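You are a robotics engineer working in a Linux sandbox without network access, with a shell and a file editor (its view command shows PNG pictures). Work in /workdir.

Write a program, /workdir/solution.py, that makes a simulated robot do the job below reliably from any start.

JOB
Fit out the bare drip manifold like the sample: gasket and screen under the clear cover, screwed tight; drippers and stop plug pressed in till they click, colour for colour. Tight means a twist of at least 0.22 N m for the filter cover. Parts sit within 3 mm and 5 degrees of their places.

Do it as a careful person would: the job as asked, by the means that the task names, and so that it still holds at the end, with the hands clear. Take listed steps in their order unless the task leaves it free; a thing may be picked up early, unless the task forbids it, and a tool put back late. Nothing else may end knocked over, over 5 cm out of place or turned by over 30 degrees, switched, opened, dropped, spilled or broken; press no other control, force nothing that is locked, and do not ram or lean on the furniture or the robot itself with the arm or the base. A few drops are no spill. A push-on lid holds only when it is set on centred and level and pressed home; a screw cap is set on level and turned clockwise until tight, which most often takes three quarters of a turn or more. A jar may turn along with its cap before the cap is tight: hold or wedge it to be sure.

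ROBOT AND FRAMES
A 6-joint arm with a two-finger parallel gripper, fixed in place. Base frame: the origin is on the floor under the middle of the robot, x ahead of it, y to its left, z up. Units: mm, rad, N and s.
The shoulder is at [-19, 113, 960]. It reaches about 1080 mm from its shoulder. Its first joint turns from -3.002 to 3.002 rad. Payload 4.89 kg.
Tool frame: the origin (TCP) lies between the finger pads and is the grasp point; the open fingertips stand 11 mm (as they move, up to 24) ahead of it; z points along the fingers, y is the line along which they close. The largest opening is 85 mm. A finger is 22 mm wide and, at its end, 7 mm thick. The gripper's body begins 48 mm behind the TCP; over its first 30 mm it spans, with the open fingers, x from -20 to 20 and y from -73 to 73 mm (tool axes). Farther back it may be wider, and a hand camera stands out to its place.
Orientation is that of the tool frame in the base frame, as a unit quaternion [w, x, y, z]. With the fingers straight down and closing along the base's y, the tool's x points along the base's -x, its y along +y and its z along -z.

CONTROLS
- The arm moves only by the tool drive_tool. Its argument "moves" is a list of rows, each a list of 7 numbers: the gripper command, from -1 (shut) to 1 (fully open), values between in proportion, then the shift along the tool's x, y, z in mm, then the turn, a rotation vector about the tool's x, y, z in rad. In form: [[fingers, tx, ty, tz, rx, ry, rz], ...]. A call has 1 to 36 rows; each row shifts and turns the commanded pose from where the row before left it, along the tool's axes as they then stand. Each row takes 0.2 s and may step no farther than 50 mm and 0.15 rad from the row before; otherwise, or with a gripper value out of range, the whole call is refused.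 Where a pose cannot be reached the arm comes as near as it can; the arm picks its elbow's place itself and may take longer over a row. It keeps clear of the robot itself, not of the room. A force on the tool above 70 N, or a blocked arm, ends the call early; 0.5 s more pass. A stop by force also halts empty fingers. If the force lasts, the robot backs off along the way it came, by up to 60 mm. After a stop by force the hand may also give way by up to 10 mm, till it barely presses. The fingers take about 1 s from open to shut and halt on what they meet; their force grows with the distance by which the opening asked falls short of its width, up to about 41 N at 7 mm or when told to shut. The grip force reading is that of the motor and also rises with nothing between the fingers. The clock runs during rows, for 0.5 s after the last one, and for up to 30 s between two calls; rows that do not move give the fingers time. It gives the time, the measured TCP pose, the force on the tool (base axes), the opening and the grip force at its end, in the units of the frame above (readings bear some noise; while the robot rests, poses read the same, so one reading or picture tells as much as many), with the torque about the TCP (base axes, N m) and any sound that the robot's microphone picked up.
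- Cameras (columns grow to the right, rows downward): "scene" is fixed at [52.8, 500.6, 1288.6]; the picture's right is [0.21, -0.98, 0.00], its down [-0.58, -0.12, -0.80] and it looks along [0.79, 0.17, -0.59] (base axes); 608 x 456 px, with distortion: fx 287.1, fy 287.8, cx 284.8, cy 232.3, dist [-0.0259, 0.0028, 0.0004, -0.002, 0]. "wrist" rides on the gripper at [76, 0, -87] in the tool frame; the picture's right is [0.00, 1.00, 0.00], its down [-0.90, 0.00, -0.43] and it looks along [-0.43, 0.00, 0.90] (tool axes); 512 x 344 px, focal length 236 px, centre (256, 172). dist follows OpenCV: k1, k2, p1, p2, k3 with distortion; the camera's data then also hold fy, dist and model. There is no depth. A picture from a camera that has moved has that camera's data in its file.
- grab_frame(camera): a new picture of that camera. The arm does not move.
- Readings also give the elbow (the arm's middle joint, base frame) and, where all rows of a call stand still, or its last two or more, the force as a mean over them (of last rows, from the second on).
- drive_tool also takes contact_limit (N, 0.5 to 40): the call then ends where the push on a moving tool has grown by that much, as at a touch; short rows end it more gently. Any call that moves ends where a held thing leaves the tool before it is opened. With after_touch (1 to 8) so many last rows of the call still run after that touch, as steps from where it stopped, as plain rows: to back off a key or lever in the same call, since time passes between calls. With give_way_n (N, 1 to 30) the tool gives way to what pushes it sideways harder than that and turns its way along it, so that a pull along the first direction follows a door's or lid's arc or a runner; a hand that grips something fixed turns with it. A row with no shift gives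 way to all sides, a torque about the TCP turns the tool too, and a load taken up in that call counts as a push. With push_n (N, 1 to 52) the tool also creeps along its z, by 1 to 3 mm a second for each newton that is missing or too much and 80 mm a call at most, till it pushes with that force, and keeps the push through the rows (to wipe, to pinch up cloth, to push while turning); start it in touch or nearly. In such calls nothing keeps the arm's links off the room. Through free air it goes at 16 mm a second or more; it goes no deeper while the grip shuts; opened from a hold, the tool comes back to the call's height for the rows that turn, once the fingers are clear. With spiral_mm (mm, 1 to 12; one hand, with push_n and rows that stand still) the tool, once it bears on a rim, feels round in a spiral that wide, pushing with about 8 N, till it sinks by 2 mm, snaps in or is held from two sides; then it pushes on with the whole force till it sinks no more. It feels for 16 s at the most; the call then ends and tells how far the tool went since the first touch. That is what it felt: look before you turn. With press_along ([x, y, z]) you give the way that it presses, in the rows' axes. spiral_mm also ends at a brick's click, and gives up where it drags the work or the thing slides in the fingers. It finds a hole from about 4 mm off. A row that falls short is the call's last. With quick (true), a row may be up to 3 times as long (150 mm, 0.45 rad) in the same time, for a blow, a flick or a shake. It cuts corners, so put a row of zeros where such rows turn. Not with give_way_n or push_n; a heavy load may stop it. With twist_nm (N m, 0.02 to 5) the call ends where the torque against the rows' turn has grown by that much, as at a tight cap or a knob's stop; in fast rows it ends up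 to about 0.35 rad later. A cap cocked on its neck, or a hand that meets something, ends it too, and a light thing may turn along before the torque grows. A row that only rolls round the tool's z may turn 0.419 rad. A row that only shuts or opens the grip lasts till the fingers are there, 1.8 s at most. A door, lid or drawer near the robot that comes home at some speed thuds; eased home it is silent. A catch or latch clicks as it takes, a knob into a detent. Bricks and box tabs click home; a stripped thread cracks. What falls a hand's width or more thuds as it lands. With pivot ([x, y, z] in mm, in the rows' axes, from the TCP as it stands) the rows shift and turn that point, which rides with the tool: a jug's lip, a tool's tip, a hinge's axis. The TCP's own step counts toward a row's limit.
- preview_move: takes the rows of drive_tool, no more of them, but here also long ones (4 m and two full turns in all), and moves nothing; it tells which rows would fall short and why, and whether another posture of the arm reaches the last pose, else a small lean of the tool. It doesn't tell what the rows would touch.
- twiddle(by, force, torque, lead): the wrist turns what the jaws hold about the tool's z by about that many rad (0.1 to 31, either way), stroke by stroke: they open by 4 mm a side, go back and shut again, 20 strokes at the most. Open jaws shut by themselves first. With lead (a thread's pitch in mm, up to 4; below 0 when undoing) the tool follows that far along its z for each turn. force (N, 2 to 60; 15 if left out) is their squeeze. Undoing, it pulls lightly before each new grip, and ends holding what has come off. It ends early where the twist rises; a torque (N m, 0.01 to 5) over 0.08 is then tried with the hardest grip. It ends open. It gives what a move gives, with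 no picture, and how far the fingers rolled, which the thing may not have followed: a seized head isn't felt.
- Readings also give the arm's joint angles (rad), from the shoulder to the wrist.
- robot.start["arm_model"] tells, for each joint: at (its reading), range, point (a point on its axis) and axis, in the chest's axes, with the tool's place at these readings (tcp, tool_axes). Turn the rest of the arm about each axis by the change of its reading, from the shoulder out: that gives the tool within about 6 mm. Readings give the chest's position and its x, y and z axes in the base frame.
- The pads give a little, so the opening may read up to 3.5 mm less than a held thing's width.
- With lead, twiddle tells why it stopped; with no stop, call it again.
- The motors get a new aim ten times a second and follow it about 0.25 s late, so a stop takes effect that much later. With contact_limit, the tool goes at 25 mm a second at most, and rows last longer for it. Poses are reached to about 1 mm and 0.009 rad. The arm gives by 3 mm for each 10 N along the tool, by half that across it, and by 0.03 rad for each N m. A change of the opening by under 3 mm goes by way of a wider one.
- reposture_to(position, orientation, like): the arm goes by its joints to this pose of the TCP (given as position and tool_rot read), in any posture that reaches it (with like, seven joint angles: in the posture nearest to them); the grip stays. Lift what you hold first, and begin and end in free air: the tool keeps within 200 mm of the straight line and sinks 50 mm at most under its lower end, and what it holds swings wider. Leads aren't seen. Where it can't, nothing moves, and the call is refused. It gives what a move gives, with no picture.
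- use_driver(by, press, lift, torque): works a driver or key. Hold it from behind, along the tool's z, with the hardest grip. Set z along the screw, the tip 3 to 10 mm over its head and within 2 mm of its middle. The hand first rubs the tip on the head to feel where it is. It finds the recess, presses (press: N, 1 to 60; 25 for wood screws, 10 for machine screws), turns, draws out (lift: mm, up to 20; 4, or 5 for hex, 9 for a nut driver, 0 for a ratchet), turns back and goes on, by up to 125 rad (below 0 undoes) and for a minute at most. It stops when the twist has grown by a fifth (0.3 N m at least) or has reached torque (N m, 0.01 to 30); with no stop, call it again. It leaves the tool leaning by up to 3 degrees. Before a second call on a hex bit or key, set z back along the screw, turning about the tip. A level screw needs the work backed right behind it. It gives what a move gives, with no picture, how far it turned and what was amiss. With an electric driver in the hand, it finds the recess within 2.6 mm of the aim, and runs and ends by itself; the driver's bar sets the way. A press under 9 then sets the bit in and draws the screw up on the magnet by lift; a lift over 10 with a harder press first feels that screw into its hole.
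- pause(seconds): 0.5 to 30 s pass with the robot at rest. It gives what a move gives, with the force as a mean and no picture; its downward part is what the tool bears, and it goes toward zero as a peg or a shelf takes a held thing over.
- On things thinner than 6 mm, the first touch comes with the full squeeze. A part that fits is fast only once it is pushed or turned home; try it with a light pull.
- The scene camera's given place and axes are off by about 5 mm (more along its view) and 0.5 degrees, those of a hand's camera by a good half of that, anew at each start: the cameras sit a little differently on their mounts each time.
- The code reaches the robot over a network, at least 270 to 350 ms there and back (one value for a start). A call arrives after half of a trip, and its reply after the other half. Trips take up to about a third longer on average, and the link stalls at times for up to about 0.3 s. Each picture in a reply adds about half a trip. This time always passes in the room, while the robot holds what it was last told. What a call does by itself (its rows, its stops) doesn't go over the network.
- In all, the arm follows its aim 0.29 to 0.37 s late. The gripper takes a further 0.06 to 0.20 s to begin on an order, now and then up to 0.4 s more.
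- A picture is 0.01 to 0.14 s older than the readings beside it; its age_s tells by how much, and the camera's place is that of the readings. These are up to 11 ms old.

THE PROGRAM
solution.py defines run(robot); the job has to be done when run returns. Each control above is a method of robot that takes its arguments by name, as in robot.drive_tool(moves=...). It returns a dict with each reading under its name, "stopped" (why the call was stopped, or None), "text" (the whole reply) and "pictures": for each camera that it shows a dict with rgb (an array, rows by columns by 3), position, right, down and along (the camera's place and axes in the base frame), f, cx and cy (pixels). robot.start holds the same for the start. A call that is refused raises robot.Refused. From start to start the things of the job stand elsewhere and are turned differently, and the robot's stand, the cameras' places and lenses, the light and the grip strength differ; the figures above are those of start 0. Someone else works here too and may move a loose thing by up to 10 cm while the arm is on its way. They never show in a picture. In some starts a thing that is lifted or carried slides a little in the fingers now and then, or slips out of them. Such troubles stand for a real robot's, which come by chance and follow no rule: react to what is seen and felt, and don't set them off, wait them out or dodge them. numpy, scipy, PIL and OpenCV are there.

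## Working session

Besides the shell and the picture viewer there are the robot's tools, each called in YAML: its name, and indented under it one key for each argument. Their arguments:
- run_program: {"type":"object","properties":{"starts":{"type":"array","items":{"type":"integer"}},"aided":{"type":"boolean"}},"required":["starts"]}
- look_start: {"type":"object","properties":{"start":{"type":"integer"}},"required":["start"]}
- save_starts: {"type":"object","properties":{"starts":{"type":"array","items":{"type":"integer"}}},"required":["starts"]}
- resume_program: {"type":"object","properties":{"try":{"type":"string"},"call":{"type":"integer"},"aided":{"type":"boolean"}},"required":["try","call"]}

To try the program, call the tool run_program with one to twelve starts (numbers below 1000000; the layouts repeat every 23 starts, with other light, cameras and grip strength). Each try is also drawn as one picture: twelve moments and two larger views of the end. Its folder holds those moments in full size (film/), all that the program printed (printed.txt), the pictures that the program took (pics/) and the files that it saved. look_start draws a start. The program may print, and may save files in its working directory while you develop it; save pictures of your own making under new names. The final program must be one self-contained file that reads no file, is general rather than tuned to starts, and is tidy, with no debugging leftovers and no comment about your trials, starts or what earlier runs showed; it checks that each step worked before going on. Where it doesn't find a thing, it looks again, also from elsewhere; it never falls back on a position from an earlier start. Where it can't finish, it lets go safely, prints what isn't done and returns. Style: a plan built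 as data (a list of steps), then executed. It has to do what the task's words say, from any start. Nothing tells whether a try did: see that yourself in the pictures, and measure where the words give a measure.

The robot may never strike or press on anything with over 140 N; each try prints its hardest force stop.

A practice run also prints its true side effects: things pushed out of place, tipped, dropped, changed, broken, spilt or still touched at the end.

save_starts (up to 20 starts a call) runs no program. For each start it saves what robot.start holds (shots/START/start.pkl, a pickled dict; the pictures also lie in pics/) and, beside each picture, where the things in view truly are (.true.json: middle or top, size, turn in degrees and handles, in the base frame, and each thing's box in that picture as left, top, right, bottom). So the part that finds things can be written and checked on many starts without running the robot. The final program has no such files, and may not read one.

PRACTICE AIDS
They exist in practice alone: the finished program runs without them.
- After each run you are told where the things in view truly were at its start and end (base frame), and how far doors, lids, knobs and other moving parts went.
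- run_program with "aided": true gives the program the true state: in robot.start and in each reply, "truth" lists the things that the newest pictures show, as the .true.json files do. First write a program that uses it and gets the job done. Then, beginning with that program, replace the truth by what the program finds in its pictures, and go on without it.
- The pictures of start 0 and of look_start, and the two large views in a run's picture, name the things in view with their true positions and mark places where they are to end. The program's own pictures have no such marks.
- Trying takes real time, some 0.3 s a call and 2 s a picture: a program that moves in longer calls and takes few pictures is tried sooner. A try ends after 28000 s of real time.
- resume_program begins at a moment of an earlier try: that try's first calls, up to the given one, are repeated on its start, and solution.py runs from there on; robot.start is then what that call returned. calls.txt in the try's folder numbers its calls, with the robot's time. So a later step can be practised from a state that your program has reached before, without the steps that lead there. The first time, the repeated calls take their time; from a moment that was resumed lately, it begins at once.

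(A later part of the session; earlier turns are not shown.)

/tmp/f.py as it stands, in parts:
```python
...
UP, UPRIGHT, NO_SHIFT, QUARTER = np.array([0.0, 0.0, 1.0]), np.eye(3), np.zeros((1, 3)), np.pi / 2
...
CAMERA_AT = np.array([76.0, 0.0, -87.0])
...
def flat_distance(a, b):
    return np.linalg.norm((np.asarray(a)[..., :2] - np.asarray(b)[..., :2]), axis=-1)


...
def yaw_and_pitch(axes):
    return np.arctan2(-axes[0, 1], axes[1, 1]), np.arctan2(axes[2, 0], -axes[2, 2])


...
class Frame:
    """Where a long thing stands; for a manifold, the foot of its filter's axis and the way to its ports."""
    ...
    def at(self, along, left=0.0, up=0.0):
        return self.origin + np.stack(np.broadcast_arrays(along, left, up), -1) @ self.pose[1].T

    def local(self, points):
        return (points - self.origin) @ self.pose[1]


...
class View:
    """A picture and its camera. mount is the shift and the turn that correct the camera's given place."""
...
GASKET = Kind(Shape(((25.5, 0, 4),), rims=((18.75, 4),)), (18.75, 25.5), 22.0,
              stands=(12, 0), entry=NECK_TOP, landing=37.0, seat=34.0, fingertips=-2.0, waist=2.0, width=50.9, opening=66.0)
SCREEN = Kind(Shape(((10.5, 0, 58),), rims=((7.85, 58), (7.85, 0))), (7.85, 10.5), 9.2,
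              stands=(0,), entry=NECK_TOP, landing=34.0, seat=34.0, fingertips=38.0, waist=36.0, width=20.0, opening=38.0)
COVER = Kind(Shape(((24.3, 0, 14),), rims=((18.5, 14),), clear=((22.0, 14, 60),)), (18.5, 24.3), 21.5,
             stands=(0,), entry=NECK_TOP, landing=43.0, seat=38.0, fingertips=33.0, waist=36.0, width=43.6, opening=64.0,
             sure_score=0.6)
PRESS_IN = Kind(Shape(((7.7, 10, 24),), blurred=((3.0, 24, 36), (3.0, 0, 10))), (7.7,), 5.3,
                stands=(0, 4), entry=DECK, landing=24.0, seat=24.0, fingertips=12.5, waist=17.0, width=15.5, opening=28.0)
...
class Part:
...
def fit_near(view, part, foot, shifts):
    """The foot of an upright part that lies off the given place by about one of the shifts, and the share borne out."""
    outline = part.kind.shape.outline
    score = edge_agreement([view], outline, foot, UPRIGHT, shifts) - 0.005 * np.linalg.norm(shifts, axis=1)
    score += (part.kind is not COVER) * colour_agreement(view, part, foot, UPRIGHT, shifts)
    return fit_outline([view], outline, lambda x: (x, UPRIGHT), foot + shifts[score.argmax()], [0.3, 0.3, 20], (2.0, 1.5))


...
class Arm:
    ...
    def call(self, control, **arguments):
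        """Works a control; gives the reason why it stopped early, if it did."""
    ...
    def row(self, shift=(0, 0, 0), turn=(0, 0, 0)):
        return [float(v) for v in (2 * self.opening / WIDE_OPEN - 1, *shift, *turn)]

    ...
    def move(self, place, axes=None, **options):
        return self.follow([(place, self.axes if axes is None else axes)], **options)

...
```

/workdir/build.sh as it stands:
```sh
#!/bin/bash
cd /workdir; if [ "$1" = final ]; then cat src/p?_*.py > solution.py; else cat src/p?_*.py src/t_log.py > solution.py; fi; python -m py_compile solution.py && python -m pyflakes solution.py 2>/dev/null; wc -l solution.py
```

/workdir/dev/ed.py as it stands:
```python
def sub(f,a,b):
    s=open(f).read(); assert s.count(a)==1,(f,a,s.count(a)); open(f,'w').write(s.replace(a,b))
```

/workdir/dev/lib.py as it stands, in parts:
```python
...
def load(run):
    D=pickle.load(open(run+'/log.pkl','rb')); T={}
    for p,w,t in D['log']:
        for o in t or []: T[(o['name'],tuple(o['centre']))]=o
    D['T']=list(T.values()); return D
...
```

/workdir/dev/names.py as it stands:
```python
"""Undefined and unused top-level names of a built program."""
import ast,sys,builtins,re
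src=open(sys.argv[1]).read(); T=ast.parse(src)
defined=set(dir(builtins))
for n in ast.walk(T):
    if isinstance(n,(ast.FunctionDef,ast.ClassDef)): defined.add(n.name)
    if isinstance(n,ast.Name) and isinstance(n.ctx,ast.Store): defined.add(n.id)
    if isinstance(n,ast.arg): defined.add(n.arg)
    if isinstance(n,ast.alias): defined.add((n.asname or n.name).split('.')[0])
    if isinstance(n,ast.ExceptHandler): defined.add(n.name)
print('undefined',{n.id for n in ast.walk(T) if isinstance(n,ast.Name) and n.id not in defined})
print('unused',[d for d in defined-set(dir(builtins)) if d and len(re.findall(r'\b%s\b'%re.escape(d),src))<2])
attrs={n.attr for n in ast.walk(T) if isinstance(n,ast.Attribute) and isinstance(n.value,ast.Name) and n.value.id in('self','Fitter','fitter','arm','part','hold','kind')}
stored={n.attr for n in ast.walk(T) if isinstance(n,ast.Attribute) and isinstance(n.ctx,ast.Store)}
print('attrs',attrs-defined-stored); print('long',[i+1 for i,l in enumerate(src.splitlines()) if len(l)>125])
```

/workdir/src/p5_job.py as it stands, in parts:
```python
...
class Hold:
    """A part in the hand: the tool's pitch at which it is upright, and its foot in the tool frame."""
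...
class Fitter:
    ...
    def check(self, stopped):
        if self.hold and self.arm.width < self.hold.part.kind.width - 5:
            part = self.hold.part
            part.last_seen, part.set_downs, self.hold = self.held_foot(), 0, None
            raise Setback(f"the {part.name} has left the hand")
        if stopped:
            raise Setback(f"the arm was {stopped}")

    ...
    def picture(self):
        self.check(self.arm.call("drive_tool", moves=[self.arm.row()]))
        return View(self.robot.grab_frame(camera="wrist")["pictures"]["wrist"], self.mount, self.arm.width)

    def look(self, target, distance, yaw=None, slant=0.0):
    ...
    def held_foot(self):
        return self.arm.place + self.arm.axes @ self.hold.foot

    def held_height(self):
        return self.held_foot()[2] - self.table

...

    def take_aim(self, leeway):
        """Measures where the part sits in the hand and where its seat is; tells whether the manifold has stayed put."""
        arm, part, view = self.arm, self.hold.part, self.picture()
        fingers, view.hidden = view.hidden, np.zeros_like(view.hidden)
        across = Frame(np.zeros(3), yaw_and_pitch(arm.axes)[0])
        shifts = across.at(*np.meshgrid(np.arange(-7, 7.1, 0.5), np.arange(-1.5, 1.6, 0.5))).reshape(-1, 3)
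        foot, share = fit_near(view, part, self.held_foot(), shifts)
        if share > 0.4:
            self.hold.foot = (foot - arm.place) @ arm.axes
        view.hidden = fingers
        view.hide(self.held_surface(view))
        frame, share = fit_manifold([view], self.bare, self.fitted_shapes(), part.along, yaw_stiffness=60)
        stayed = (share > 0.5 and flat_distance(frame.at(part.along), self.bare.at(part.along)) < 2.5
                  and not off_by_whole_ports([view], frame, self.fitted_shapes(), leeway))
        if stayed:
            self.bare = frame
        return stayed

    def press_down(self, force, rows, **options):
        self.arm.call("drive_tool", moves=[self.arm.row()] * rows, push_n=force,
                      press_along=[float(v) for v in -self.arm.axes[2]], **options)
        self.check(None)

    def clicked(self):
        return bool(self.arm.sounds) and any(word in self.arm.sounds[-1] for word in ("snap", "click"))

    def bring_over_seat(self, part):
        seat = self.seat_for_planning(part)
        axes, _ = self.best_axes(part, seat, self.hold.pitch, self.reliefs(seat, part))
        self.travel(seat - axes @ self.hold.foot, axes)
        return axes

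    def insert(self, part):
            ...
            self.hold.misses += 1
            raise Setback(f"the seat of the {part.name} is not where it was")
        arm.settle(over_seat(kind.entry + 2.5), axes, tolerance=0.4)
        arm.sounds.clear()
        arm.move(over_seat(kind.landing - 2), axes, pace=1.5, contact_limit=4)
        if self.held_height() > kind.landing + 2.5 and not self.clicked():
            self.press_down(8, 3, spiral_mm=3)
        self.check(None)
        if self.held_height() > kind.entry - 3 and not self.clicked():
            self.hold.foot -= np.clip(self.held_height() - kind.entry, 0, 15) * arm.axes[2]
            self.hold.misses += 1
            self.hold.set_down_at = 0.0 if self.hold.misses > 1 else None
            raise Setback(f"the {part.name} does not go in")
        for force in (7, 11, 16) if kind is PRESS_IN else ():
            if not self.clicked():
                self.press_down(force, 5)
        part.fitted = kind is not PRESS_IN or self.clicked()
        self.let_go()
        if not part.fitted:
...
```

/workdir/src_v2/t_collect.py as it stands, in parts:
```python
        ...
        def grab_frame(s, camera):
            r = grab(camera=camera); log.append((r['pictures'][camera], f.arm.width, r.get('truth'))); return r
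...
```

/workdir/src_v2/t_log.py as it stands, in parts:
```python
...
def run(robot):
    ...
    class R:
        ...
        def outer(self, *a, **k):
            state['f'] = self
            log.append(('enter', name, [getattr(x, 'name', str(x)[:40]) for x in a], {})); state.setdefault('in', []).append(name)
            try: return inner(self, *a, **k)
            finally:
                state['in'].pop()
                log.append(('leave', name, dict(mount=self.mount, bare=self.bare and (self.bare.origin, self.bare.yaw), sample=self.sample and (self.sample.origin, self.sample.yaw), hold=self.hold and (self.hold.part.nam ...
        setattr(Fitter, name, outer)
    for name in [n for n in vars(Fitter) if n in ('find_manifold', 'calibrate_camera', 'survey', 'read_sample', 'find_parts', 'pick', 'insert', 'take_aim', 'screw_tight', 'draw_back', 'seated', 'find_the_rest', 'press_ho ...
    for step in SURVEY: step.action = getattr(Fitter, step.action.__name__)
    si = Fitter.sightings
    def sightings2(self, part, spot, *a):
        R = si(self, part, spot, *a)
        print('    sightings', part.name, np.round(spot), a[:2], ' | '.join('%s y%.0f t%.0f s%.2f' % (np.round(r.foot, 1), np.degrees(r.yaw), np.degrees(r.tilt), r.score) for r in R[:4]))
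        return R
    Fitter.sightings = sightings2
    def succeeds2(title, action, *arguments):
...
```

```bash
cd /workdir; cat > /tmp/e.py <<'EOF'
exec(open('dev/ed.py').read())
J='src/p5_job.py'
sub(J,'''        self.check(self.arm.call("drive_tool", moves=[self.arm.row()]))
        return View(self.robot.grab_frame(camera="wrist")["pictures"]["wrist"], self.mount, self.arm.width)
''','''        """A view from the hand's camera, placed by the arm's own reading so that eye and hand agree."""
        arm = self.arm
        self.check(arm.call("drive_tool", moves=[arm.row()]))
        picture = self.robot.grab_frame(camera="wrist")["pictures"]["wrist"]
        return View({**picture, "position": arm.place + arm.axes @ CAMERA_AT}, self.mount, arm.width)
''')
sub(J,'''    def take_aim(self, leeway):
        """Measures where the part sits in the hand and where its seat is; tells whether the manifold has stayed put."""
        arm, part, view = self.arm, self.hold.part, self.picture()
        fingers, view.hidden = view.hidden, np.zeros_like(view.hidden)
        across = Frame(np.zeros(3), yaw_and_pitch(arm.axes)[0])
        shifts = across.at(*np.meshgrid(np.arange(-7, 7.1, 0.5), np.arange(-1.5, 1.6, 0.5))).reshape(-1, 3)
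        foot, share = fit_near(view, part, self.held_foot(), shifts)
        if share > 0.4:
            self.hold.foot = (foot - arm.place) @ arm.axes
        view.hidden = fingers
''','''    def measure_hold(self, view):
        """Measures where the part sits in the hand: it may be off to one side, or have slid along the plumb line."""
        arm, believed = self.arm, self.held_foot()
        across, options = Frame(np.zeros(3), yaw_and_pitch(arm.axes)[0]), [(-np.inf, believed)]
        for along, up, doubt in ((np.arange(-7, 7.1, 0.5), 0.0, 0.0), (0.0, np.arange(-20, 6.1, 0.5), 0.15)):
            shifts = across.at(*np.meshgrid(along, np.arange(-1.5, 1.6, 0.5), up)).reshape(-1, 3)
            foot, share = fit_near(view, self.hold.part, believed, shifts)
            if share > 0.4:
                options.append((share - doubt - 0.15 * flat_distance(foot, believed), foot))
        self.hold.foot = (max(options, key=lambda option: option[0])[1] - arm.place) @ arm.axes

    def take_aim(self, leeway):
        """Measures the hold and the place of the seat; tells whether the manifold has stayed put."""
        part, view = self.hold.part, self.picture()
        fingers, view.hidden = view.hidden, np.zeros_like(view.hidden)
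        self.measure_hold(view)
        view.hidden = fingers
''')
sub(J,'''    def bring_over_seat(self, part):''','''    def lifts_off(self):
        """Lifts the held part off the manifold, gently; one that is caught in its seat is lowered again."""
        self.press_down(1, 5)
        caught = self.arm.move(self.arm.place + 12 * UP, pace=1.0, contact_limit=4)
        self.check(None)
        if caught:
            self.press_down(3, 8)
        return not caught

    def bring_over_seat(self, part):''')
sub(J,'''        if self.held_height() > kind.entry - 3 and not self.clicked():
            self.hold.foot -= np.clip(self.held_height() - kind.entry, 0, 15) * arm.axes[2]
''','''        too_high = self.held_height() - kind.entry
        if too_high > -3 and not self.clicked() and self.lifts_off():
            self.hold.foot -= np.clip(too_high, 0, 15) * arm.axes[2]
''')
sub('src/t_log.py',"'pick', 'insert', 'take_aim',","'pick', 'insert', 'take_aim', 'lifts_off',")
EOF
python /tmp/e.py; cat > dev/t35.py <<'EOF'
exec(open('/workdir/dev/lib.py').read())
np.set_printoptions(suppress=True,precision=2,linewidth=200)
D=pickle.load(open('/workdir/dev/aim.pkl','rb')); R={}
class A_: pass
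for d in D:
    k={'gasket':GASKET,'screen':SCREEN,'cover':COVER}.get(d['name'],PRESS_IN); part=Part(d['name'],k,0,d['shade'],None)
    v=View(dict(d['pic'],position=d['P']+d['A']@CAMERA_AT),d['mount']); across=Frame(np.zeros(3),yaw_and_pitch(d['A'])[0])
    f=Fitter.__new__(Fitter); f.arm=A_(); f.arm.place,f.arm.axes=d['P'],d['A']; out=[]
    for s in (0,6,11):
        f.hold=Hold(part,d['pitch'],d['foot']+s*d['A'][2]); b=d['P']+d['A']@d['foot']
        f.measure_hold(v); one=across.local(f.held_foot()-b); f.measure_hold(v); out.append(np.r_[one,across.local(f.held_foot()-b)])
    t=across.local(d['true']); out=np.array(out)
    if abs(out[0][2])>0.5 or abs(out[0][5])>.5 or abs(t[2])>2: print(d['run'],d['n'],d['name'],round(np.degrees(d['pitch'])),t,out[0])
    if abs(t[2])<1.2: R.setdefault(d['name'].split()[0],[]).append(out)
for k,v in R.items():
    v=np.array(v); print(k,len(v),[('lat',np.round(np.percentile(np.hypot(v[:,i,3]-.45,v[:,i,4]),[50,90,100]),1),'z',np.round(np.percentile(abs(v[:,i,5]),[50,90,100]),1)) for i in range(3)])
EOF
time python dev/t35.py | sed 's/array//g'
```

```text
/021_start72 67 gasket 0 [ 0.34  0.92 -0.5 ] [ 0.01  0.12  2.   -0.01 -0.19  2.  ]
/021_start76 89 screen 0 [-0.23 -0.59  0.2 ] [-0.25 -0.59 -1.5  -0.22 -0.67 -1.5 ]
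/023_start66 324 stop plug 15 [-0.59 -0.29 -2.01] [-0.43  0.19 -0.   -0.52  0.29 -0.  ]
/023_start78 198 dripper of port 7 0 [-0.24 -0.57 -0.3 ] [0.04 0.2  1.5  0.14 0.14 1.5 ]
/023_start79 89 screen 0 [-0.52 -0.57  0.11] [-0.14  0.34 -1.5  -0.15  0.35 -1.5 ]
/023_start81 58 gasket 0 [-0.3  -0.37  0.49] [ 0.07 -0.05  1.5   0.07 -0.05  1.5 ]
/023_start81 269 dripper of port 2 0 [-0.66 -0.11  0.73] [-0.42  0.41  3.   -0.22  0.4   3.  ]
/024_start66 241 cover -15 [ -0.13  -0.33 -12.69] [  0.41   0.87 -12.     0.55   0.87 -12.01]
/024_start68 284 dripper of port 6 5 [ 0.24  0.19 -2.3 ] [-0.73  0.44 -0.   -0.72  0.44 -0.  ]
/024_start82 664 dripper of port 4 0 [-0.77 -0.41 -2.3 ] [-0.07  0.42 -1.5  -0.01  0.3  -1.5 ]
/024_start82 986 stop plug 0 [-0.33  0.53  0.51] [-0.02  0.89  3.   -0.01  0.89  3.  ]
/024_start85 125 screen 0 [-0.05  0.3   0.8 ] [0.26 0.26 1.   0.3  0.33 1.  ]
026_start105 308 dripper of port 6 0 [-0.33  0.31 -0.12] [-0.52  0.03  2.   -0.52  0.03  2.  ]
027_start103 561 dripper of port 1 0 [-0.79  0.18 -1.49] [ 0.03  0.05 -1.    0.04  0.05 -1.  ]
027_start112 90 screen 0 [-0.41  0.96  2.91] [0.23 0.02 3.5  0.23 0.01 3.5 ]
027_start112 200 cover 0 [-0.32  1.29 -6.21] [ 0.12  0.58 -5.5   0.16  0.62 -5.5 ]
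/027_start94 92 screen 0 [-0.44 -0.19  0.3 ] [0.33 0.11 1.5  0.76 0.17 1.  ]
gasket 36 [('lat', ([0.3, 0.7, 0.9]), 'z', ([0., 0., 2.])), ('lat', ([0.5, 0.6, 1.1]), 'z', ([1. , 1.5, 2. ])), ('lat', ([0.5, 0.6, 1.1]), 'z', ([1. , 1.5, 2. ]))]
screen 34 [('lat', ([0.5, 0.9, 1.4]), 'z', ([0. , 0.7, 1.5])), ('lat', ([0.4, 0.9, 1.1]), 'z', ([0.5, 1.5, 2. ])), ('lat', ([0.4, 0.9, 1.1]), 'z', ([0.5, 1.5, 2. ]))]
cover 36 [('lat', ([0.4, 0.6, 0.9]), 'z', ([0., 0., 0.])), ('lat', ([0.5, 0.8, 0.8]), 'z', ([0.5, 1. , 1.5])), ('lat', ([0.5, 0.8, 0.8]), 'z', ([0.5, 1. , 1.5]))]
dripper 176 [('lat', ([0.4, 0.7, 1.3]), 'z', ([0., 0., 3.])), ('lat', ([0.7, 1.2, 2.2]), 'z', ([1.5, 3.3, 6. ])), ('lat', ([0.7, 1.2, 1.8]), 'z', ([ 1.5,  2.5, 11. ]))]
stop 31 [('lat', ([0.4, 0.9, 1.6]), 'z', ([0., 0., 3.])), ('lat', ([0.8, 1.4, 4.2]), 'z', ([1., 6., 6.])), ('lat', ([0.7, 1.1, 1.5]), 'z', ([ 1. ,  6.5, 17. ]))]
real	1m2.513s
user	0m59.604s
sys	0m3.121s
```

```bash
cd /workdir; cat > /tmp/e.py <<'EOF'
exec(open('dev/ed.py').read())
J='src/p5_job.py'
sub(J,'''        for along, up, doubt in ((np.arange(-7, 7.1, 0.5), 0.0, 0.0), (0.0, np.arange(-20, 6.1, 0.5), 0.15)):
''','''        for along, up, doubt in ((np.arange(-7, 7.1, 0.5), 0.0, 0.0), (0.0, np.arange(-20, -0.9, 0.5), 0.15),
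                                 (0.0, np.arange(2, 8.1, 0.5), 0.35)):
''')
EOF
python /tmp/e.py; python dev/t35.py | sed 's/array//g'
cat > src/t_scen3.py <<'EOF'


_pick, _tricked = Fitter.pick, set()


def slid_pick(f, part):
    _pick(f, part)
    k = f.parts.index(part)
    if k not in _tricked and f.hold.set_down_at is None:
        _tricked.add(k)
        s = {0: 0, 1: 9, 2: 10, 3: 6, 5: 4, 7: 7, 9: 5}.get(k, 0)
        f.hold.foot = f.hold.foot + s * f.arm.axes[2]
        print('  TRICK slide', part.name, s)


Fitter.pick = slid_pick
_measure = Fitter.measure_hold


def blind_measure(f, view):
    if f.hold.part.kind is COVER and int(abs(f.robot.start['position'][0]) * 10) % 2:
        print('  TRICK blind'); return
    _measure(f, view)


Fitter.measure_hold = blind_measure
EOF
cat src/p?_*.py src/t_scen3.py src/t_log.py > solution.py; python -m py_compile solution.py; cat src/p?_*.py > /tmp/f.py; python dev/names.py /tmp/f.py
```

```text
/021_start76 89 screen 0 [-0.23 -0.59  0.2 ] [-0.25 -0.59 -1.5  -0.22 -0.67 -1.5 ]
/021_start77 245 dripper of port 4 0 [-0.86 -0.15 -1.3 ] [-0.28  0.4  -1.    0.04  0.36 -1.  ]
/023_start66 324 stop plug 15 [-0.59 -0.29 -2.01] [-0.43  0.19 -0.   -0.52  0.29 -0.  ]
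/023_start79 89 screen 0 [-0.52 -0.57  0.11] [-0.14  0.34 -1.5  -0.15  0.35 -1.5 ]
/024_start66 241 cover -15 [ -0.13  -0.33 -12.69] [  0.41   0.87 -12.     0.55   0.87 -12.01]
/024_start68 284 dripper of port 6 5 [ 0.24  0.19 -2.3 ] [-0.73  0.44 -0.   -0.72  0.44 -0.  ]
/024_start82 664 dripper of port 4 0 [-0.77 -0.41 -2.3 ] [-0.07  0.42 -1.5  -0.01  0.3  -1.5 ]
026_start105 308 dripper of port 6 0 [-0.33  0.31 -0.12] [ 0.83 -0.11 -1.    0.92 -0.2  -1.  ]
027_start103 561 dripper of port 1 0 [-0.79  0.18 -1.49] [ 0.03  0.05 -1.    0.04  0.05 -1.  ]
027_start112 90 screen 0 [-0.41  0.96  2.91] [0.23 0.02 3.5  0.23 0.01 3.5 ]
027_start112 200 cover 0 [-0.32  1.29 -6.21] [ 0.12  0.58 -5.5   0.16  0.62 -5.5 ]
gasket 36 [('lat', ([0.3, 0.7, 0.9]), 'z', ([0., 0., 0.])), ('lat', ([0.5, 0.6, 1.1]), 'z', ([1. , 1.5, 2. ])), ('lat', ([0.5, 0.6, 1.1]), 'z', ([1. , 1.5, 2. ]))]
screen 34 [('lat', ([0.5, 1.1, 1.4]), 'z', ([0. , 0. , 1.5])), ('lat', ([0.4, 0.9, 1.1]), 'z', ([0.5, 1.5, 2. ])), ('lat', ([0.4, 0.9, 1.1]), 'z', ([0.5, 1.5, 2. ]))]
cover 36 [('lat', ([0.4, 0.6, 0.9]), 'z', ([0., 0., 0.])), ('lat', ([0.5, 0.8, 0.8]), 'z', ([0.5, 1. , 1.5])), ('lat', ([0.5, 0.8, 0.8]), 'z', ([0.5, 1. , 1.5]))]
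dripper 176 [('lat', ([0.4, 0.7, 1.3]), 'z', ([0., 0., 1.])), ('lat', ([0.7, 1.2, 2.2]), 'z', ([ 1.5,  3.5, 14. ])), ('lat', ([0.7, 1.2, 1.8]), 'z', ([ 1.2,  2.7, 14. ]))]
stop 31 [('lat', ([0.4, 0.9, 2.1]), 'z', ([0., 0., 0.])), ('lat', ([0.8, 1.4, 4.2]), 'z', ([1., 6., 6.])), ('lat', ([0.8, 1.2, 1.5]), 'z', ([1. , 2. , 6.5]))]
undefined set()
unused ['_eye']
attrs set()
long []
```

run_program:
  starts: [66,112,81,82,63,68]
  aided: true

```text
start 66: the program ran to its end; ended at 788 s after 339 calls; force stops 0; side effects: none; picture: runs/028_start66/film.png
truly, at the start (base frame, mm): bare drip manifold middle [310.0, 722.0, 764.0], turned 45.0 degrees; gasket middle [223.0, 530.0, 754.0], turned -41.0 degrees; filter screen middle [52.0, 701.0, 769.0], turned 42.0 degrees; filter cover middle [136.0, 597.0, 770.0], turned 96.0 degrees; dripper middle [348.0, 655.0, 762.0], turned -46.0 degrees; dripper middle [472.0, 805.0, 758.0], turned -134.0 degrees; stop plug middle [501.0, 845.0, 752.0], turned 131.0 degrees; dripper middle [516.0, 799.0, 758.0], turned -53.0 degrees; dripper middle [322.0, 630.0, 762.0], turned -46.0 degrees; dripper middle [374.0, 680.0, 762.0], turned -46.0 degrees; dripper middle [297.0, 604.0, 762.0], turned -46.0 degrees; gasket rest middle [223.0, 530.0, 746.0], turned 49.0 degrees
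truly, at the end (base frame, mm): bare drip manifold middle [310.0, 720.0, 764.0], turned 44.0 degrees; gasket middle [246.0, 656.0, 776.0], turned -43.0 degrees; filter screen middle [248.0, 655.0, 803.0], turned 35.0 degrees; filter cover middle [247.0, 656.0, 808.0], turned 68.0 degrees; dripper middle [288.0, 695.0, 782.0], turned -39.0 degrees; dripper middle [305.0, 711.0, 782.0], turned 4.0 degrees; stop plug middle [322.0, 728.0, 776.0], turned -72.0 degrees; dripper middle [340.0, 745.0, 782.0], turned 152.0 degrees; dripper middle [357.0, 761.0, 782.0], turned -27.0 degrees; dripper middle [374.0, 778.0, 782.0], turned -46.0 degrees; dripper middle [391.0, 794.0, 782.0], turned 10.0 degrees; sample drip manifold middle [237.0, 795.0, 789.0], turned 45.0 degrees; dripper holder middle [348.0, 655.0, 747.0], turned 44.0 degrees; mouldy soil block middle [85.0, 750.0, 761.0], turned -25.0 degrees; gasket rest middle [223.0, 530.0, 746.0], turned 49.0 degrees; vermiculite cup middle [57.0, 905.0, 783.0], turned -45.0 degrees
the manifold is fitted out
t 788.1 pics 60 cpu 54

start 112: the program ran to its end; ended at 967 s after 406 calls; force stops 0; side effects: none; picture: runs/028_start112/film.png
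truly, at the start (base frame, mm): bare drip manifold middle [310.0, 722.0, 764.0], turned 45.0 degrees; gasket middle [223.0, 530.0, 754.0], turned -41.0 degrees; filter screen middle [52.0, 701.0, 769.0], turned 42.0 degrees; filter cover middle [136.0, 597.0, 770.0], turned 96.0 degrees; dripper middle [348.0, 655.0, 762.0], turned -46.0 degrees; dripper middle [472.0, 805.0, 758.0], turned -134.0 degrees; stop plug middle [501.0, 845.0, 752.0], turned 131.0 degrees; dripper middle [516.0, 799.0, 758.0], turned -53.0 degrees; dripper middle [322.0, 630.0, 762.0], turned -46.0 degrees; dripper middle [374.0, 680.0, 762.0], turned -46.0 degrees; dripper middle [297.0, 604.0, 762.0], turned -46.0 degrees; gasket rest middle [223.0, 530.0, 746.0], turned 49.0 degrees; dripper holder middle [348.0, 655.0, 747.0], turned 44.0 degrees
truly, at the end (base frame, mm): bare drip manifold middle [310.0, 721.0, 764.0], turned 45.0 degrees; gasket middle [248.0, 654.0, 776.0], turned -41.0 degrees; filter screen middle [248.0, 655.0, 803.0], turned 34.0 degrees; filter cover middle [248.0, 655.0, 808.0], turned 59.0 degrees; dripper middle [288.0, 694.0, 782.0], turned -40.0 degrees; dripper middle [305.0, 711.0, 782.0], turned 46.0 degrees; stop plug middle [322.0, 728.0, 776.0], turned -9.0 degrees; dripper middle [339.0, 745.0, 782.0], turned 145.0 degrees; dripper middle [356.0, 762.0, 782.0], turned -21.0 degrees; dripper middle [373.0, 779.0, 782.0], turned -46.0 degrees; dripper middle [390.0, 796.0, 782.0], turned -63.0 degrees; sample drip manifold middle [237.0, 795.0, 789.0], turned 45.0 degrees; dripper holder middle [348.0, 655.0, 747.0], turned 44.0 degrees; mouldy soil block middle [85.0, 750.0, 761.0], turned -25.0 degrees; gasket rest middle [223.0, 530.0,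 746.0], turned 49.0 degrees; vermiculite cup middle [57.0, 905.0, 783.0], turned -45.0 degrees
setback: fit the cover: the seat of the cover is not where it was
setback: fit the stop plug: the stop plug is not where it was
the manifold is fitted out
t 967.0 pics 81 cpu 83

start 81: the program ran to its end; ended at 751 s after 327 calls; force stops 0; side effects: none; picture: runs/028_start81/film.png
truly, at the start (base frame, mm): bare drip manifold middle [488.0, 595.0, 764.0], turned 1.0 degrees; gasket middle [297.0, 503.0, 754.0], turned -93.0 degrees; filter screen middle [361.0, 470.0, 769.0], turned -87.0 degrees; filter cover middle [287.0, 600.0, 770.0], turned -5.0 degrees; dripper middle [735.0, 525.0, 758.0], turned 41.0 degrees; dripper middle [657.0, 669.0, 758.0], turned -66.0 degrees; stop plug middle [621.0, 474.0, 752.0], turned -130.0 degrees; dripper middle [361.0, 516.0, 762.0], turned -90.0 degrees; dripper middle [651.0, 551.0, 758.0], turned 168.0 degrees; dripper middle [505.0, 516.0, 762.0], turned -90.0 degrees; dripper middle [332.0, 657.0, 758.0], turned 22.0 degrees; dripper holder middle [469.0, 516.0, 747.0], turned 0.0 degrees; gasket rest middle [297.0, 503.0, 746.0], turned -3.0 degrees
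truly, at the end (base frame, mm): bare drip manifold middle [488.0, 595.0, 764.0], turned 1.0 degrees; gasket middle [397.0, 590.0, 776.0], turned -70.0 degrees; filter screen middle [399.0, 589.0, 803.0], turned -130.0 degrees; filter cover middle [398.0, 590.0, 808.0], turned -9.0 degrees; dripper middle [454.0, 591.0, 782.0], turned -151.0 degrees; dripper middle [478.0, 591.0, 782.0], turned -66.0 degrees; stop plug middle [502.0, 592.0, 776.0], turned -118.0 degrees; dripper middle [526.0, 592.0, 782.0], turned -120.0 degrees; dripper middle [550.0, 593.0, 782.0], turned 168.0 degrees; dripper middle [574.0, 593.0, 782.0], turned -102.0 degrees; dripper middle [598.0, 594.0, 782.0], turned 28.0 degrees; sample drip manifold middle [480.0, 695.0, 789.0], turned 0.0 degrees; dripper holder middle [469.0, 516.0, 747.0], turned 0.0 degrees; mouldy soil block middle [340.0, 770.0, 761.0], turned -70.0 degrees; gasket rest middle [297.0, 503.0, 746.0], turned -3.0 degrees; vermiculite cup middle [430.0, 900.0, 783.0], turned -90.0 degrees
the manifold is fitted out
t 751.0 pics 60 cpu 53

start 82: the program ran to its end; ended at 751 s after 325 calls; force stops 0; side effects: none; picture: runs/028_start82/film.png
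truly, at the start (base frame, mm): bare drip manifold middle [269.0, 646.0, 764.0], turned 92.0 degrees; gasket middle [330.0, 438.0, 754.0], turned 0.0 degrees; filter screen middle [387.0, 441.0, 769.0], turned 79.0 degrees; filter cover middle [83.0, 418.0, 770.0], turned -16.0 degrees; dripper middle [346.0, 821.0, 758.0], turned 31.0 degrees; dripper middle [244.0, 830.0, 758.0], turned -80.0 degrees; stop plug middle [302.0, 852.0, 752.0], turned 143.0 degrees; dripper middle [274.0, 480.0, 758.0], turned -158.0 degrees; dripper middle [347.0, 594.0, 762.0], turned 0.0 degrees; dripper middle [392.0, 709.0, 758.0], turned -168.0 degrees; dripper middle [388.0, 516.0, 758.0], turned -164.0 degrees; plastic plant pot middle [-200.0, 450.0, 785.0], turned 0.0 degrees; plastic plant pot middle [-60.0, 440.0, 785.0], turned 0.0 degrees; vermiculite cup middle [-50.0, 580.0, 783.0], turned 0.0 degrees; mouldy soil block middle [80.0, 490.0, 761.0], turned 20.0 degrees; plant label middle [-208.0, 666.0, 741.0], turned 3.0 degrees
truly, at the end (base frame, mm): bare drip manifold middle [268.0, 645.0, 764.0], turned 92.0 degrees; gasket middle [275.0, 554.0, 776.0], turned 42.0 degrees; filter screen middle [275.0, 555.0, 803.0], turned -179.0 degrees; filter cover middle [275.0, 555.0, 808.0], turned -23.0 degrees; dripper middle [273.0, 611.0, 782.0], turned -149.0 degrees; dripper middle [272.0, 635.0, 782.0], turned -73.0 degrees; stop plug middle [271.0, 659.0, 776.0], turned 156.0 degrees; dripper middle [270.0, 683.0, 782.0], turned -152.0 degrees; dripper middle [269.0, 707.0, 782.0], turned 24.0 degrees; dripper middle [268.0, 731.0, 782.0], turned -78.0 degrees; dripper middle [267.0, 755.0, 782.0], turned -128.0 degrees; sample drip manifold middle [155.0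, 630.0, 789.0], turned 90.0 degrees; dripper holder middle [347.0, 630.0, 747.0], turned 90.0 degrees; mouldy soil block middle [80.0, 490.0, 761.0], turned 20.0 degrees; gasket rest middle [331.0, 436.0, 746.0], turned 89.0 degrees; vermiculite cup middle [-50.0, 580.0, 783.0], turned 0.0 degrees
the manifold is fitted out
t 751.2 pics 60 cpu 51

start 63: the program ran to its end; ended at 778 s after 342 calls; force stops 0; side effects: none; picture: runs/028_start63/film.png
truly, at the start (base frame, mm): bare drip manifold middle [386.0, -585.0, 764.0], turned -86.0 degrees; gasket middle [303.0, -379.0, 754.0], turned -174.0 degrees; filter screen middle [389.0, -428.0, 769.0], turned -121.0 degrees; filter cover middle [561.0, -346.0, 770.0], turned -154.0 degrees; dripper middle [303.0, -580.0, 762.0], turned 180.0 degrees; dripper middle [283.0, -763.0, 758.0], turned 42.0 degrees; stop plug middle [328.0, -823.0, 752.0], turned 16.0 degrees; dripper middle [303.0, -472.0, 762.0], turned 180.0 degrees; dripper middle [261.0, -518.0, 758.0], turned 88.0 degrees; dripper middle [303.0, -616.0, 762.0], turned 180.0 degrees; dripper middle [303.0, -508.0, 762.0], turned 180.0 degrees; sample drip manifold middle [495.0, -580.0, 789.0], turned -90.0 degrees; gasket rest middle [303.0, -379.0, 746.0], turned -84.0 degrees; dripper holder middle [303.0, -580.0, 747.0], turned -90.0 degrees; mouldy soil block middle [570.0, -440.0, 761.0], turned -160.0 degrees; vermiculite cup middle [700.0, -530.0, 783.0], turned 180.0 degrees
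truly, at the end (base frame, mm): bare drip manifold middle [378.0, -584.0, 764.0], turned -90.0 degrees; gasket middle [374.0, -493.0, 776.0], turned -178.0 degrees; filter screen middle [375.0, -495.0, 803.0], turned -118.0 degrees; filter cover middle [375.0, -494.0, 808.0], turned 151.0 degrees; dripper middle [375.0, -550.0, 782.0], turned -6.0 degrees; dripper middle [375.0, -574.0, 782.0], turned 48.0 degrees; stop plug middle [376.0, -598.0, 776.0], turned 10.0 degrees; dripper middle [376.0, -622.0, 782.0], turned 138.0 degrees; dripper middle [376.0, -646.0, 782.0], turned 178.0 degrees; dripper middle [376.0, -670.0, 782.0], turned 180.0 degrees; dripper middle [376.0, -694.0, 782.0], turned -168.0 degrees; sample drip manifold middle [495.0, -580.0, 789.0], turned -90.0 degrees; dripper holder middle [303.0, -579.0, 747.0], turned -90.0 degrees; mouldy soil block middle [570.0, -440.0, 761.0], turned -160.0 degrees; gasket rest middle [303.0, -379.0, 746.0], turned -84.0 degrees; seed dish middle [720.0, -690.0, 753.0], turned 180.0 degrees
the manifold is fitted out
t 777.4 pics 61 cpu 52

start 68: the program ran to its end; ended at 768 s after 329 calls; force stops 0; side effects: none; picture: runs/028_start68/film.png
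truly, at the start (base frame, mm): bare drip manifold middle [691.0, -280.0, 764.0], turned -90.0 degrees; gasket middle [621.0, -92.0, 754.0], turned -179.0 degrees; filter screen middle [902.0, -80.0, 769.0], turned -64.0 degrees; filter cover middle [789.0, -106.0, 770.0], turned -144.0 degrees; dripper middle [610.0, -273.0, 762.0], turned -176.0 degrees; dripper middle [632.0, -432.0, 758.0], turned 138.0 degrees; stop plug middle [745.0, -493.0, 752.0], turned -141.0 degrees; dripper middle [602.0, -165.0, 762.0], turned -176.0 degrees; dripper middle [792.0, -435.0, 758.0], turned 135.0 degrees; dripper middle [623.0, -489.0, 758.0], turned -161.0 degrees; dripper middle [688.0, -123.0, 758.0], turned -67.0 degrees; gasket rest middle [621.0, -92.0, 746.0], turned -89.0 degrees; dripper holder middle [610.0, -273.0, 747.0], turned -86.0 degrees; sample drip manifold middle [795.0, -280.0, 789.0], turned -90.0 degrees
truly, at the end (base frame, mm): bare drip manifold middle [691.0, -280.0, 764.0], turned -90.0 degrees; gasket middle [687.0, -190.0, 776.0], turned -160.0 degrees; filter screen middle [688.0, -191.0, 803.0], turned 180.0 degrees; filter cover middle [687.0, -190.0, 808.0], turned -125.0 degrees; dripper middle [688.0, -246.0, 782.0], turned -23.0 degrees; dripper middle [688.0, -270.0, 782.0], turned 84.0 degrees; stop plug middle [688.0, -294.0, 776.0], turned -153.0 degrees; dripper middle [688.0, -318.0, 782.0], turned 148.0 degrees; dripper middle [688.0, -342.0, 782.0], turned 135.0 degrees; dripper middle [688.0, -366.0, 782.0], turned -172.0 degrees; dripper middle [688.0, -390.0, 782.0], turned -97.0 degrees; dripper holder middle [610.0, -273.0, 747.0], turned -86.0 degrees; sample drip manifold middle [795.0, -280.0, 789.0], turned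 -90.0 degrees; gasket rest middle [621.0, -92.0, 746.0], turned -89.0 degrees; mouldy soil block middle [870.0, -140.0, 761.0], turned -160.0 degrees; vermiculite cup middle [1000.0, -230.0, 783.0], turned 180.0 degrees
the manifold is fitted out
t 767.6 pics 60 cpu 54
```

```bash
cd /workdir; for s in 63 112 66; do echo == $s; grep -n -A16 "TRICK slide cover" runs/028_start$s/trace.txt | cut -c1-190; done; python dev/moves.py '028_*' 2>&1 | tail -20 | cut -c1-200
```

```text
== 63
39:  TRICK slide cover 10
40-  TRICK blind
41-    take_aim manifold d(tool) [-0.09 -0.15  0.  ] dyaw 0.05 share 0.79
42-  TRICK blind
43-    take_aim manifold d(tool) [-0.56  0.29  0.  ] dyaw -0.08 share 0.83
44-    #132 drive_tool {'contact_limit': 6} [375.4, -498.2, 844.0] [-0.5, -0.2, -0.5] 43.6   stopped in row 3: the force on the tool changed by as much as was asked; th 
45-    #133 drive_tool {'contact_limit': 4} [375.4, -498.3, 843.9] [-0.5, -0.2, 0.5] 43.6   stopped in row 4: the force on the tool changed by as much as was asked; th 
46-    #134 drive_tool {'push_n': 8, 'spiral_mm': 3} [376.4, -496.7, 839.0] [-0.51, 0.97, 6.57] 43.6   stopped in row 3: it sank and bears again, or is held from two sides; the c 
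47-    #135 drive_tool {'push_n': 1} [376.5, -496.6, 839.0] [0.63, 0.43, 1.09] 43.6    
48-    #136 drive_tool {'contact_limit': 4} [376.5, -496.8, 839.2] [-0.3, 0.4, -0.2] 43.6   stopped in row 6: the force on the tool changed by as much as was asked; th 
49-    #137 drive_tool {'push_n': 3} [376.5, -496.7, 839.0] [0.06, 0.44, 2.49] 43.6    
50-done: fit the cover
51-    look_at_manifold manifold d(tool) [-0.64  0.07 -0.04] dyaw -0.07 share 0.74
52-    look_at_manifold manifold d(tool) [ 0.31 -0.16  0.02] dyaw -0.00 share 0.73
53-    #153 twiddle {'by': 25, 'force': 25, 'torque': 0.3, 'lead': 2.0} [376.4, -495.1, 833.9] [0.17, -0.07, 0.06] 64.4  15.184  
54-    #154 twiddle {'by': 25, 'force': 25, 'torque': 0.3, 'lead': 2.0} [375.6, -496.4, 834.7] [-0.09, 0.03, -0.06] 64.4  3.927 the twist at the wrist rose to the torque asked for 
55-    #155 twiddle {'by': 25, 'force': 25, 'torque': 0.3, 'lead': 2.0} [375.7, -496.0, 834.9] [-0.11, 0.19, -0.15] 64.4  0.0 the twist at the wrist rose to the torque asked for 
== 112
40:  TRICK slide cover 10
41-  TRICK blind
42-    take_aim manifold d(tool) [ 0.51 -0.33 -0.  ] dyaw -0.15 share 0.69
43-  TRICK blind
44-    take_aim manifold d(tool) [-0.91  0.66 -0.  ] dyaw 0.19 share 0.68
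45-setback: fit the cover: the seat of the cover is not where it was
46-    look_at_manifold manifold d(tool) [ 0.21 -0.54  0.01] dyaw 0.23 share 0.81
47-    look_at_manifold manifold d(tool) [-0.02 -0.1  -0.  ] dyaw -0.05 share 0.81
48-  TRICK blind
49-    take_aim manifold d(tool) [ 0.66 -0.04  0.  ] dyaw -0.18 share 0.72
50-  TRICK blind
51-    take_aim manifold d(tool) [-0.87  0.41 -0.  ] dyaw 0.13 share 0.67
52-    #143 drive_tool {'contact_limit': 6} [248.6, 655.2, 840.3] [-0.2, -0.1, -1.1] 43.5   stopped in row 2: the force on the tool changed by as much as was asked; th 
53-    #144 drive_tool {'contact_limit': 4} [248.2, 654.8, 839.4] [0.6, 0.3, -1.7] 43.5   stopped in row 5: the force on the tool changed by as much as was asked; th 
54-    #145 drive_tool {'push_n': 8, 'spiral_mm': 3} [248.0, 654.4, 839.3] [-0.84, -1.16, 7.09] 43.5   stopped in row 3: it sank and bears again, or is held from two sides; the c 
55-    #146 drive_tool {'push_n': 1} [248.0, 654.4, 839.3] [-1.34, 0.34, 0.97] 43.5    
56-    #147 drive_tool {'contact_limit': 4} [248.0, 654.5, 839.6] [-0.4, 0.1, 0.2] 43.5   stopped in row 5: the force on the tool changed by as much as was asked; th 
== 66
40:  TRICK slide cover 10
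41-    take_aim part d(tool) [ 2.63 -1.17 -0.01] share 0.44 mis 0.40 w 43.7 pitch -0
42-    take_aim part d(tool) [ 0.17  0.09 10.  ] share 0.70 mis 0.19 w 43.7 pitch -0
43-    take_aim part d(tool) [-0.32  0.32 -2.  ] share 0.42 mis 0.27 w 43.7 pitch -0
44-    take_aim manifold d(tool) [-0.22  0.49 -0.  ] dyaw -0.15 share 0.86
45-    take_aim part d(tool) [-0.56 -0.26  0.  ] share 0.69 mis 0.16 w 43.7 pitch -0
46-    take_aim part d(tool) [-0.42 -0.26  1.5 ] share 0.62 mis 0.14 w 43.7 pitch -0
47-    take_aim part d(tool) [ 0.18 -0.27 -2.  ] share 0.58 mis 0.15 w 43.7 pitch -0
48-    take_aim manifold d(tool) [ 0.28 -0.14  0.  ] dyaw 0.06 share 0.85
49-    #136 drive_tool {'contact_limit': 4} [247.4, 657.2, 843.2] [0.4, -1.0, -0.6] 43.7   stopped in row 4: the force on the tool changed by as much as was asked; th 
50-    #137 drive_tool {'push_n': 8, 'spiral_mm': 3} [248.1, 656.1, 838.4] [-0.11, -0.29, 7.09] 43.7   stopped in row 3: it sank and bears again, or is held from two sides; the c 
51-done: fit the cover
52-    look_at_manifold manifold d(tool) [-0.05  0.63 -0.  ] dyaw 0.16 share 0.75
53-    look_at_manifold manifold d(tool) [0.01 0.02 0.  ] dyaw 0.03 share 0.76
54-    #153 twiddle {'by': 25, 'force': 25, 'torque': 0.3, 'lead': 2.0} [248.1, 655.8, 836.9] [0.1, 0.11, -0.1] 64.9  18.326  
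55-    #154 twiddle {'by': 25, 'force': 25, 'torque': 0.3, 'lead': 2.0} [248.0, 655.8, 837.2] [-0.02, -0.13, -0.01] 65.6  0.506 the twist at the wrist rose to the torque asked for 
56-    #155 twiddle {'by': 25, 'force': 25, 'torque': 0.3, 'lead': 2.0} [247.5, 655.9, 837.0] [-0.22, -0.02, -0.1] 64.2  0.0 the twist at the wrist rose to the torque asked for 
Traceback (most recent call last):
  File "/workdir/dev/moves.py", line 6, in <module>
    L=pickle.load(open('/workdir/runs/%s/log.pkl'%run,'rb')); print(run); n=0; seen={}; cur=None; line=[]
                  ~~~~^^^^^^^^^^^^^^^^^^^^^^^^^^^^^^^^^^^^^
FileNotFoundError: [Errno 2] No such file or directory: '/workdir/runs/028_*/log.pkl'
```

```bash
cd /workdir; cat dev/moves.py | head -30; python dev/moves.py 028_start63 2>&1 | tail -20 | cut -c1-260; sed -n 1,40p runs/028_start63/trace.txt | cut -c1-170
```

```text
"""Shows the truth of parts at the end of each pick/set_down, and big changes of other things."""
import sys,pickle,numpy as np
exec(open('/workdir/src/p0_base.py').read())
np.set_printoptions(suppress=True,precision=0)
for run in sys.argv[1:]:
    L=pickle.load(open('/workdir/runs/%s/log.pkl'%run,'rb')); print(run); n=0; seen={}; cur=None; line=[]
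    for e in L:
        if e[0]=='enter' and e[1] in('pick','set_down'):
            if line: print('   ',' | '.join(line))
            line=['%s #%d %s'%(e[1],n,e[2][0][:18] if e[2] else '')]; last=None
        if e[0]=='call':
            n+=1; r=e[3]
            if 'position' not in r: continue
            A=Rotation.from_quat(np.roll(r['tool_rot'],-1)).as_matrix(); tip=np.array(r['position'])+20*A[:,2]
            T=r.get('truth') or []
            for t in T:
                if 'manifold' in t['name'] or 'holder' in t['name']:
                    o=seen.get(t['name']); c=np.array(t['centre'])
                    if o is not None and np.linalg.norm(c-o)>3: print('  MOVED #%d'%n,t['name'],o,c,'tool',r['position'],r['force'])
                    seen[t['name']]=c
            near=[t for t in T if np.linalg.norm(np.array(t['centre'])-tip)<45 and t['name'].split()[-1] in('plug','dripper','screen','cover','gasket')]
            if near and line:
                t=min(near,key=lambda t:np.linalg.norm(np.array(t['centre'])-tip))
                s='z%d t%d w%d p%d'%(t['foot_top_z'][0]-740,t['tilt'],r['gripper_width'],round(np.degrees(yaw_and_pitch(A)[1])))
                if s!=last: line.append(s+('!' if r['stopped'] else '')); last=s
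    print('   ',' | '.join(line))
028_start63
    pick #48 gasket | z12 t0 w66 p0 | z12 t1 w50 p0 | z29 t0 w50 p0 | z114 t0 w50 p0 | z113 t0 w50 p0 | z59 t0 w50 p0 | z52 t1 w50 p0 | z51 t0 w50 p0 | z36 t0 w50 p0 | z34 t0 w66 p0
    pick #80 screen | z0 t0 w37 p0 | z0 t1 w20 p0 | z17 t1 w20 p0 | z109 t1 w20 p0 | z106 t1 w20 p0 | z105 t1 w20 p0 | z58 t1 w20 p0 | z51 t1 w20 p0 | z53 t1 w20 p0 | z51 t1 w20 p0 | z53 t1 w20 p0 | z34 t1 w20 p0! | z34 t0 w38 p0
  MOVED #154 bare drip manifold [ 386. -585.  764.] [ 380. -586.  764.] tool [375.6, -496.4, 834.7] [0.7, -0.5, 0.1]
    pick #115 cover | z0 t0 w64 p0 | z0 t0 w43 p0 | z15 t0 w43 p0 | z113 t0 w43 p0 | z100 t0 w43 p0 | z101 t0 w43 p0 | z51 t0 w43 p0 | z49 t0 w43 p0! | z44 t0 w43 p0! | z44 t0 w64 p0 | z39 t0 w64 p0 | z38 t0 w64 p0! | z38 t0 w64 p1! | z38 t0 w68 p1
    pick #166 dripper of port 7 | z4 t0 w28 p0 | z4 t0 w15 p0 | z19 t0 w15 p0 | z114 t0 w15 p0 | z108 t0 w15 p0 | z41 t1 w15 p1 | z35 t0 w15 p0 | z36 t0 w15 p0 | z35 t0 w15 p0 | z36 t1 w15 p0 | z34 t1 w15 p0! | z24 t0 w15 p0! | z24 t0 w28 p0
    pick #191 dripper of port 6 | z4 t0 w28 p15 | z4 t0 w15 p15 | z19 t0 w15 p15 | z111 t1 w15 p15 | z112 t0 w15 p15 | z113 t0 w15 p15 | z46 t0 w15 p15 | z35 t1 w15 p15 | z36 t0 w15 p15 | z36 t1 w15 p15 | z24 t0 w15 p15! | z24 t0 w28 p15
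    pick #214 dripper of port 5 | z0 t0 w28 p5 | z0 t0 w15 p5 | z15 t0 w15 p5 | z113 t0 w15 p5 | z108 t0 w15 p5 | z47 t0 w15 p5 | z37 t0 w15 p5 | z38 t0 w15 p5 | z37 t0 w15 p5 | z25 t0 w15 p5 | z24 t0 w15 p5 | z24 t0 w28 p5
    pick #239 dripper of port 4 | z4 t0 w28 p0 | z4 t0 w15 p0 | z19 t0 w15 p0 | z115 t0 w15 p0 | z111 t0 w15 p0 | z111 t1 w15 p0 | z45 t0 w15 p0 | z37 t0 w15 p0 | z38 t1 w15 p0 | z24 t0 w15 p0! | z24 t0 w28 p0
    pick #262 dripper of port 2 | z0 t0 w28 p0 | z0 t0 w15 p0 | z16 t0 w15 p0 | z112 t0 w15 p0 | z103 t1 w15 p0 | z45 t1 w15 p0 | z46 t1 w15 p0 | z36 t0 w15 p0 | z24 t0 w15 p0! | z24 t0 w28 p0
    pick #283 dripper of port 1 | z4 t0 w28 p0 | z4 t1 w15 p0 | z20 t1 w15 p-1 | z114 t1 w15 p-1 | z111 t1 w15 p0 | z45 t1 w15 p0 | z37 t1 w15 p0 | z36 t1 w15 p0 | z38 t1 w15 p0 | z36 t1 w15 p0 | z37 t1 w15 p0 | z24 t1 w15 p0! | z24 t0 w28 p0
    pick #310 stop plug | z0 t0 w28 p0 | z0 t0 w15 p0 | z15 t1 w15 p0 | z113 t0 w15 p0 | z108 t0 w15 p0 | z107 t0 w15 p0 | z108 t0 w15 p0 | z46 t1 w15 p0 | z36 t1 w15 p0 | z24 t0 w15 p0! | z24 t0 w28 p0
done: find the bare manifold
done: calibrate the hand's camera on it
done: look over the table
done: read the sample
done: pick out the loose parts
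done: map the stands that they are on
done: map what else stands in the way
done: search for the parts that did not show
    pick part d(tool) [ 0.27  0.45 -0.  ] share 1.00 mis 0.16 w 66.6 pitch -0
  TRICK slide gasket 0
    take_aim part d(tool) [-0.02 -0.01  0.  ] share 0.95 mis 0.09 w 50.9 pitch -0
    take_aim part d(tool) [-0.54  0.03  0.99] share 0.96 mis 0.09 w 50.9 pitch -0
    take_aim part d(tool) [ 0.95  0.12 -2.  ] share 0.59 mis 0.09 w 50.9 pitch -0
    take_aim manifold d(tool) [ 0.28  0.45 -0.  ] dyaw 0.03 share 1.00
    take_aim part d(tool) [-0.29  0.16  0.  ] share 0.92 mis 0.10 w 50.9 pitch 0
    take_aim part d(tool) [-0.86  0.19  0.98] share 0.98 mis 0.10 w 50.9 pitch 0
    take_aim part d(tool) [ 0.59  0.07 -1.99] share 0.58 mis 0.11 w 50.9 pitch 0
    take_aim manifold d(tool) [-0.42 -0.04 -0.  ] dyaw -0.00 share 0.95
    look_at_manifold manifold d(tool) [-0.24  0.24 -0.01] dyaw 0.05 share 0.85
    look_at_manifold manifold d(tool) [-0.35 -0.56 -0.02] dyaw -0.25 share 0.85
    seated gasket [-0.69  0.83  0.57] share 0.80 mis 0.07
done: fit the gasket
    pick part d(tool) [-0.25  0.15  0.  ] share 0.93 mis 0.39 w 37.4 pitch -0
  TRICK slide screen 9
    take_aim part d(tool) [ 6.95 -1.27  0.02] share 0.57 mis 0.30 w 20.9 pitch 0
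    take_aim part d(tool) [-0.39 -0.09  9.  ] share 0.66 mis 0.26 w 20.9 pitch 0
    take_aim part d(tool) [ 0.4   0.73 -2.  ] share 0.52 mis 1.33 w 20.9 pitch 0
    take_aim manifold d(tool) [ 0.08 -0.03  0.  ] dyaw 0.03 share 0.77
    take_aim part d(tool) [ 0.65  0.15 -0.  ] share 0.75 mis 0.21 w 20.9 pitch -0
    take_aim part d(tool) [-0.15 -0.02  1.  ] share 0.69 mis 0.18 w 20.9 pitch -0
    take_aim part d(tool) [-0.14 -0.37 -2.  ] share 0.52 mis 0.38 w 20.9 pitch -0
    take_aim manifold d(tool) [ 0.04 -0.04 -0.  ] dyaw 0.00 share 0.71
    #103 drive_tool {'contact_limit': 4} [377.5, -497.6, 836.7] [1.1, 0.2, 0.9] 20.9   stopped in row 14: the force on the tool changed by as much as was asked; t 
    look_at_manifold manifold d(tool) [0.04 0.04 0.  ] dyaw -0.05 share 0.74
    look_at_manifold manifold d(tool) [-0.28 -0.45 -0.02] dyaw -0.29 share 0.74
    seated screen [ 0.16 -1.36  0.21] share 0.91 mis 0.35
done: fit the screen
    pick part d(tool) [-0.04  0.16  0.  ] share 0.90 mis 0.51 w 64.5 pitch -0
  TRICK slide cover 10
  TRICK blind
```

```bash
cd /workdir; rm -rf src_v3; cp -r src src_v3; ./build.sh; cat dev/judge.py
```

```text
1691 solution.py
"""Summarises tries from their logs: setbacks, spirals, weakest shares."""
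import sys,glob,re
for run in sorted(sum([glob.glob('/workdir/runs/'+a) for a in sys.argv[1:]],[])):
    try: T=open(run+'/trace.txt').read().splitlines()
    except OSError: print(run,'no trace'); continue
    def low(key,pat=r'share ([\d.]+)',f=min):
        v=[float(re.search(pat,l).group(1)) for l in T if key in l and re.search(pat,l)]; return f(v) if v else -1
    off=[sum(float(x)**2 for x in re.search(r'\[(.*)\]',l).group(1).split())**.5 for l in T if l.startswith('    seated')]
    print(run.split('/')[-1],'setb',sum(l.startswith('setback') for l in T),'spir',sum('spiral' in l for l in T),'reach',sum('REACH' in l for l in T),'pop',sum('pop' in l for l in T),
      '| pick',low('pick part'),low('pick part',r'mis ([\d.]+)',max),'held',low('take_aim part'),'aim',low('take_aim manifold'),'look',low('look_at_manifold'),'seat',low('seated'),low('seated',r'mis ([\d.]+)',max),round(max(off or [0]),1),'|',T[-2][:28],T[-1][:7])
```

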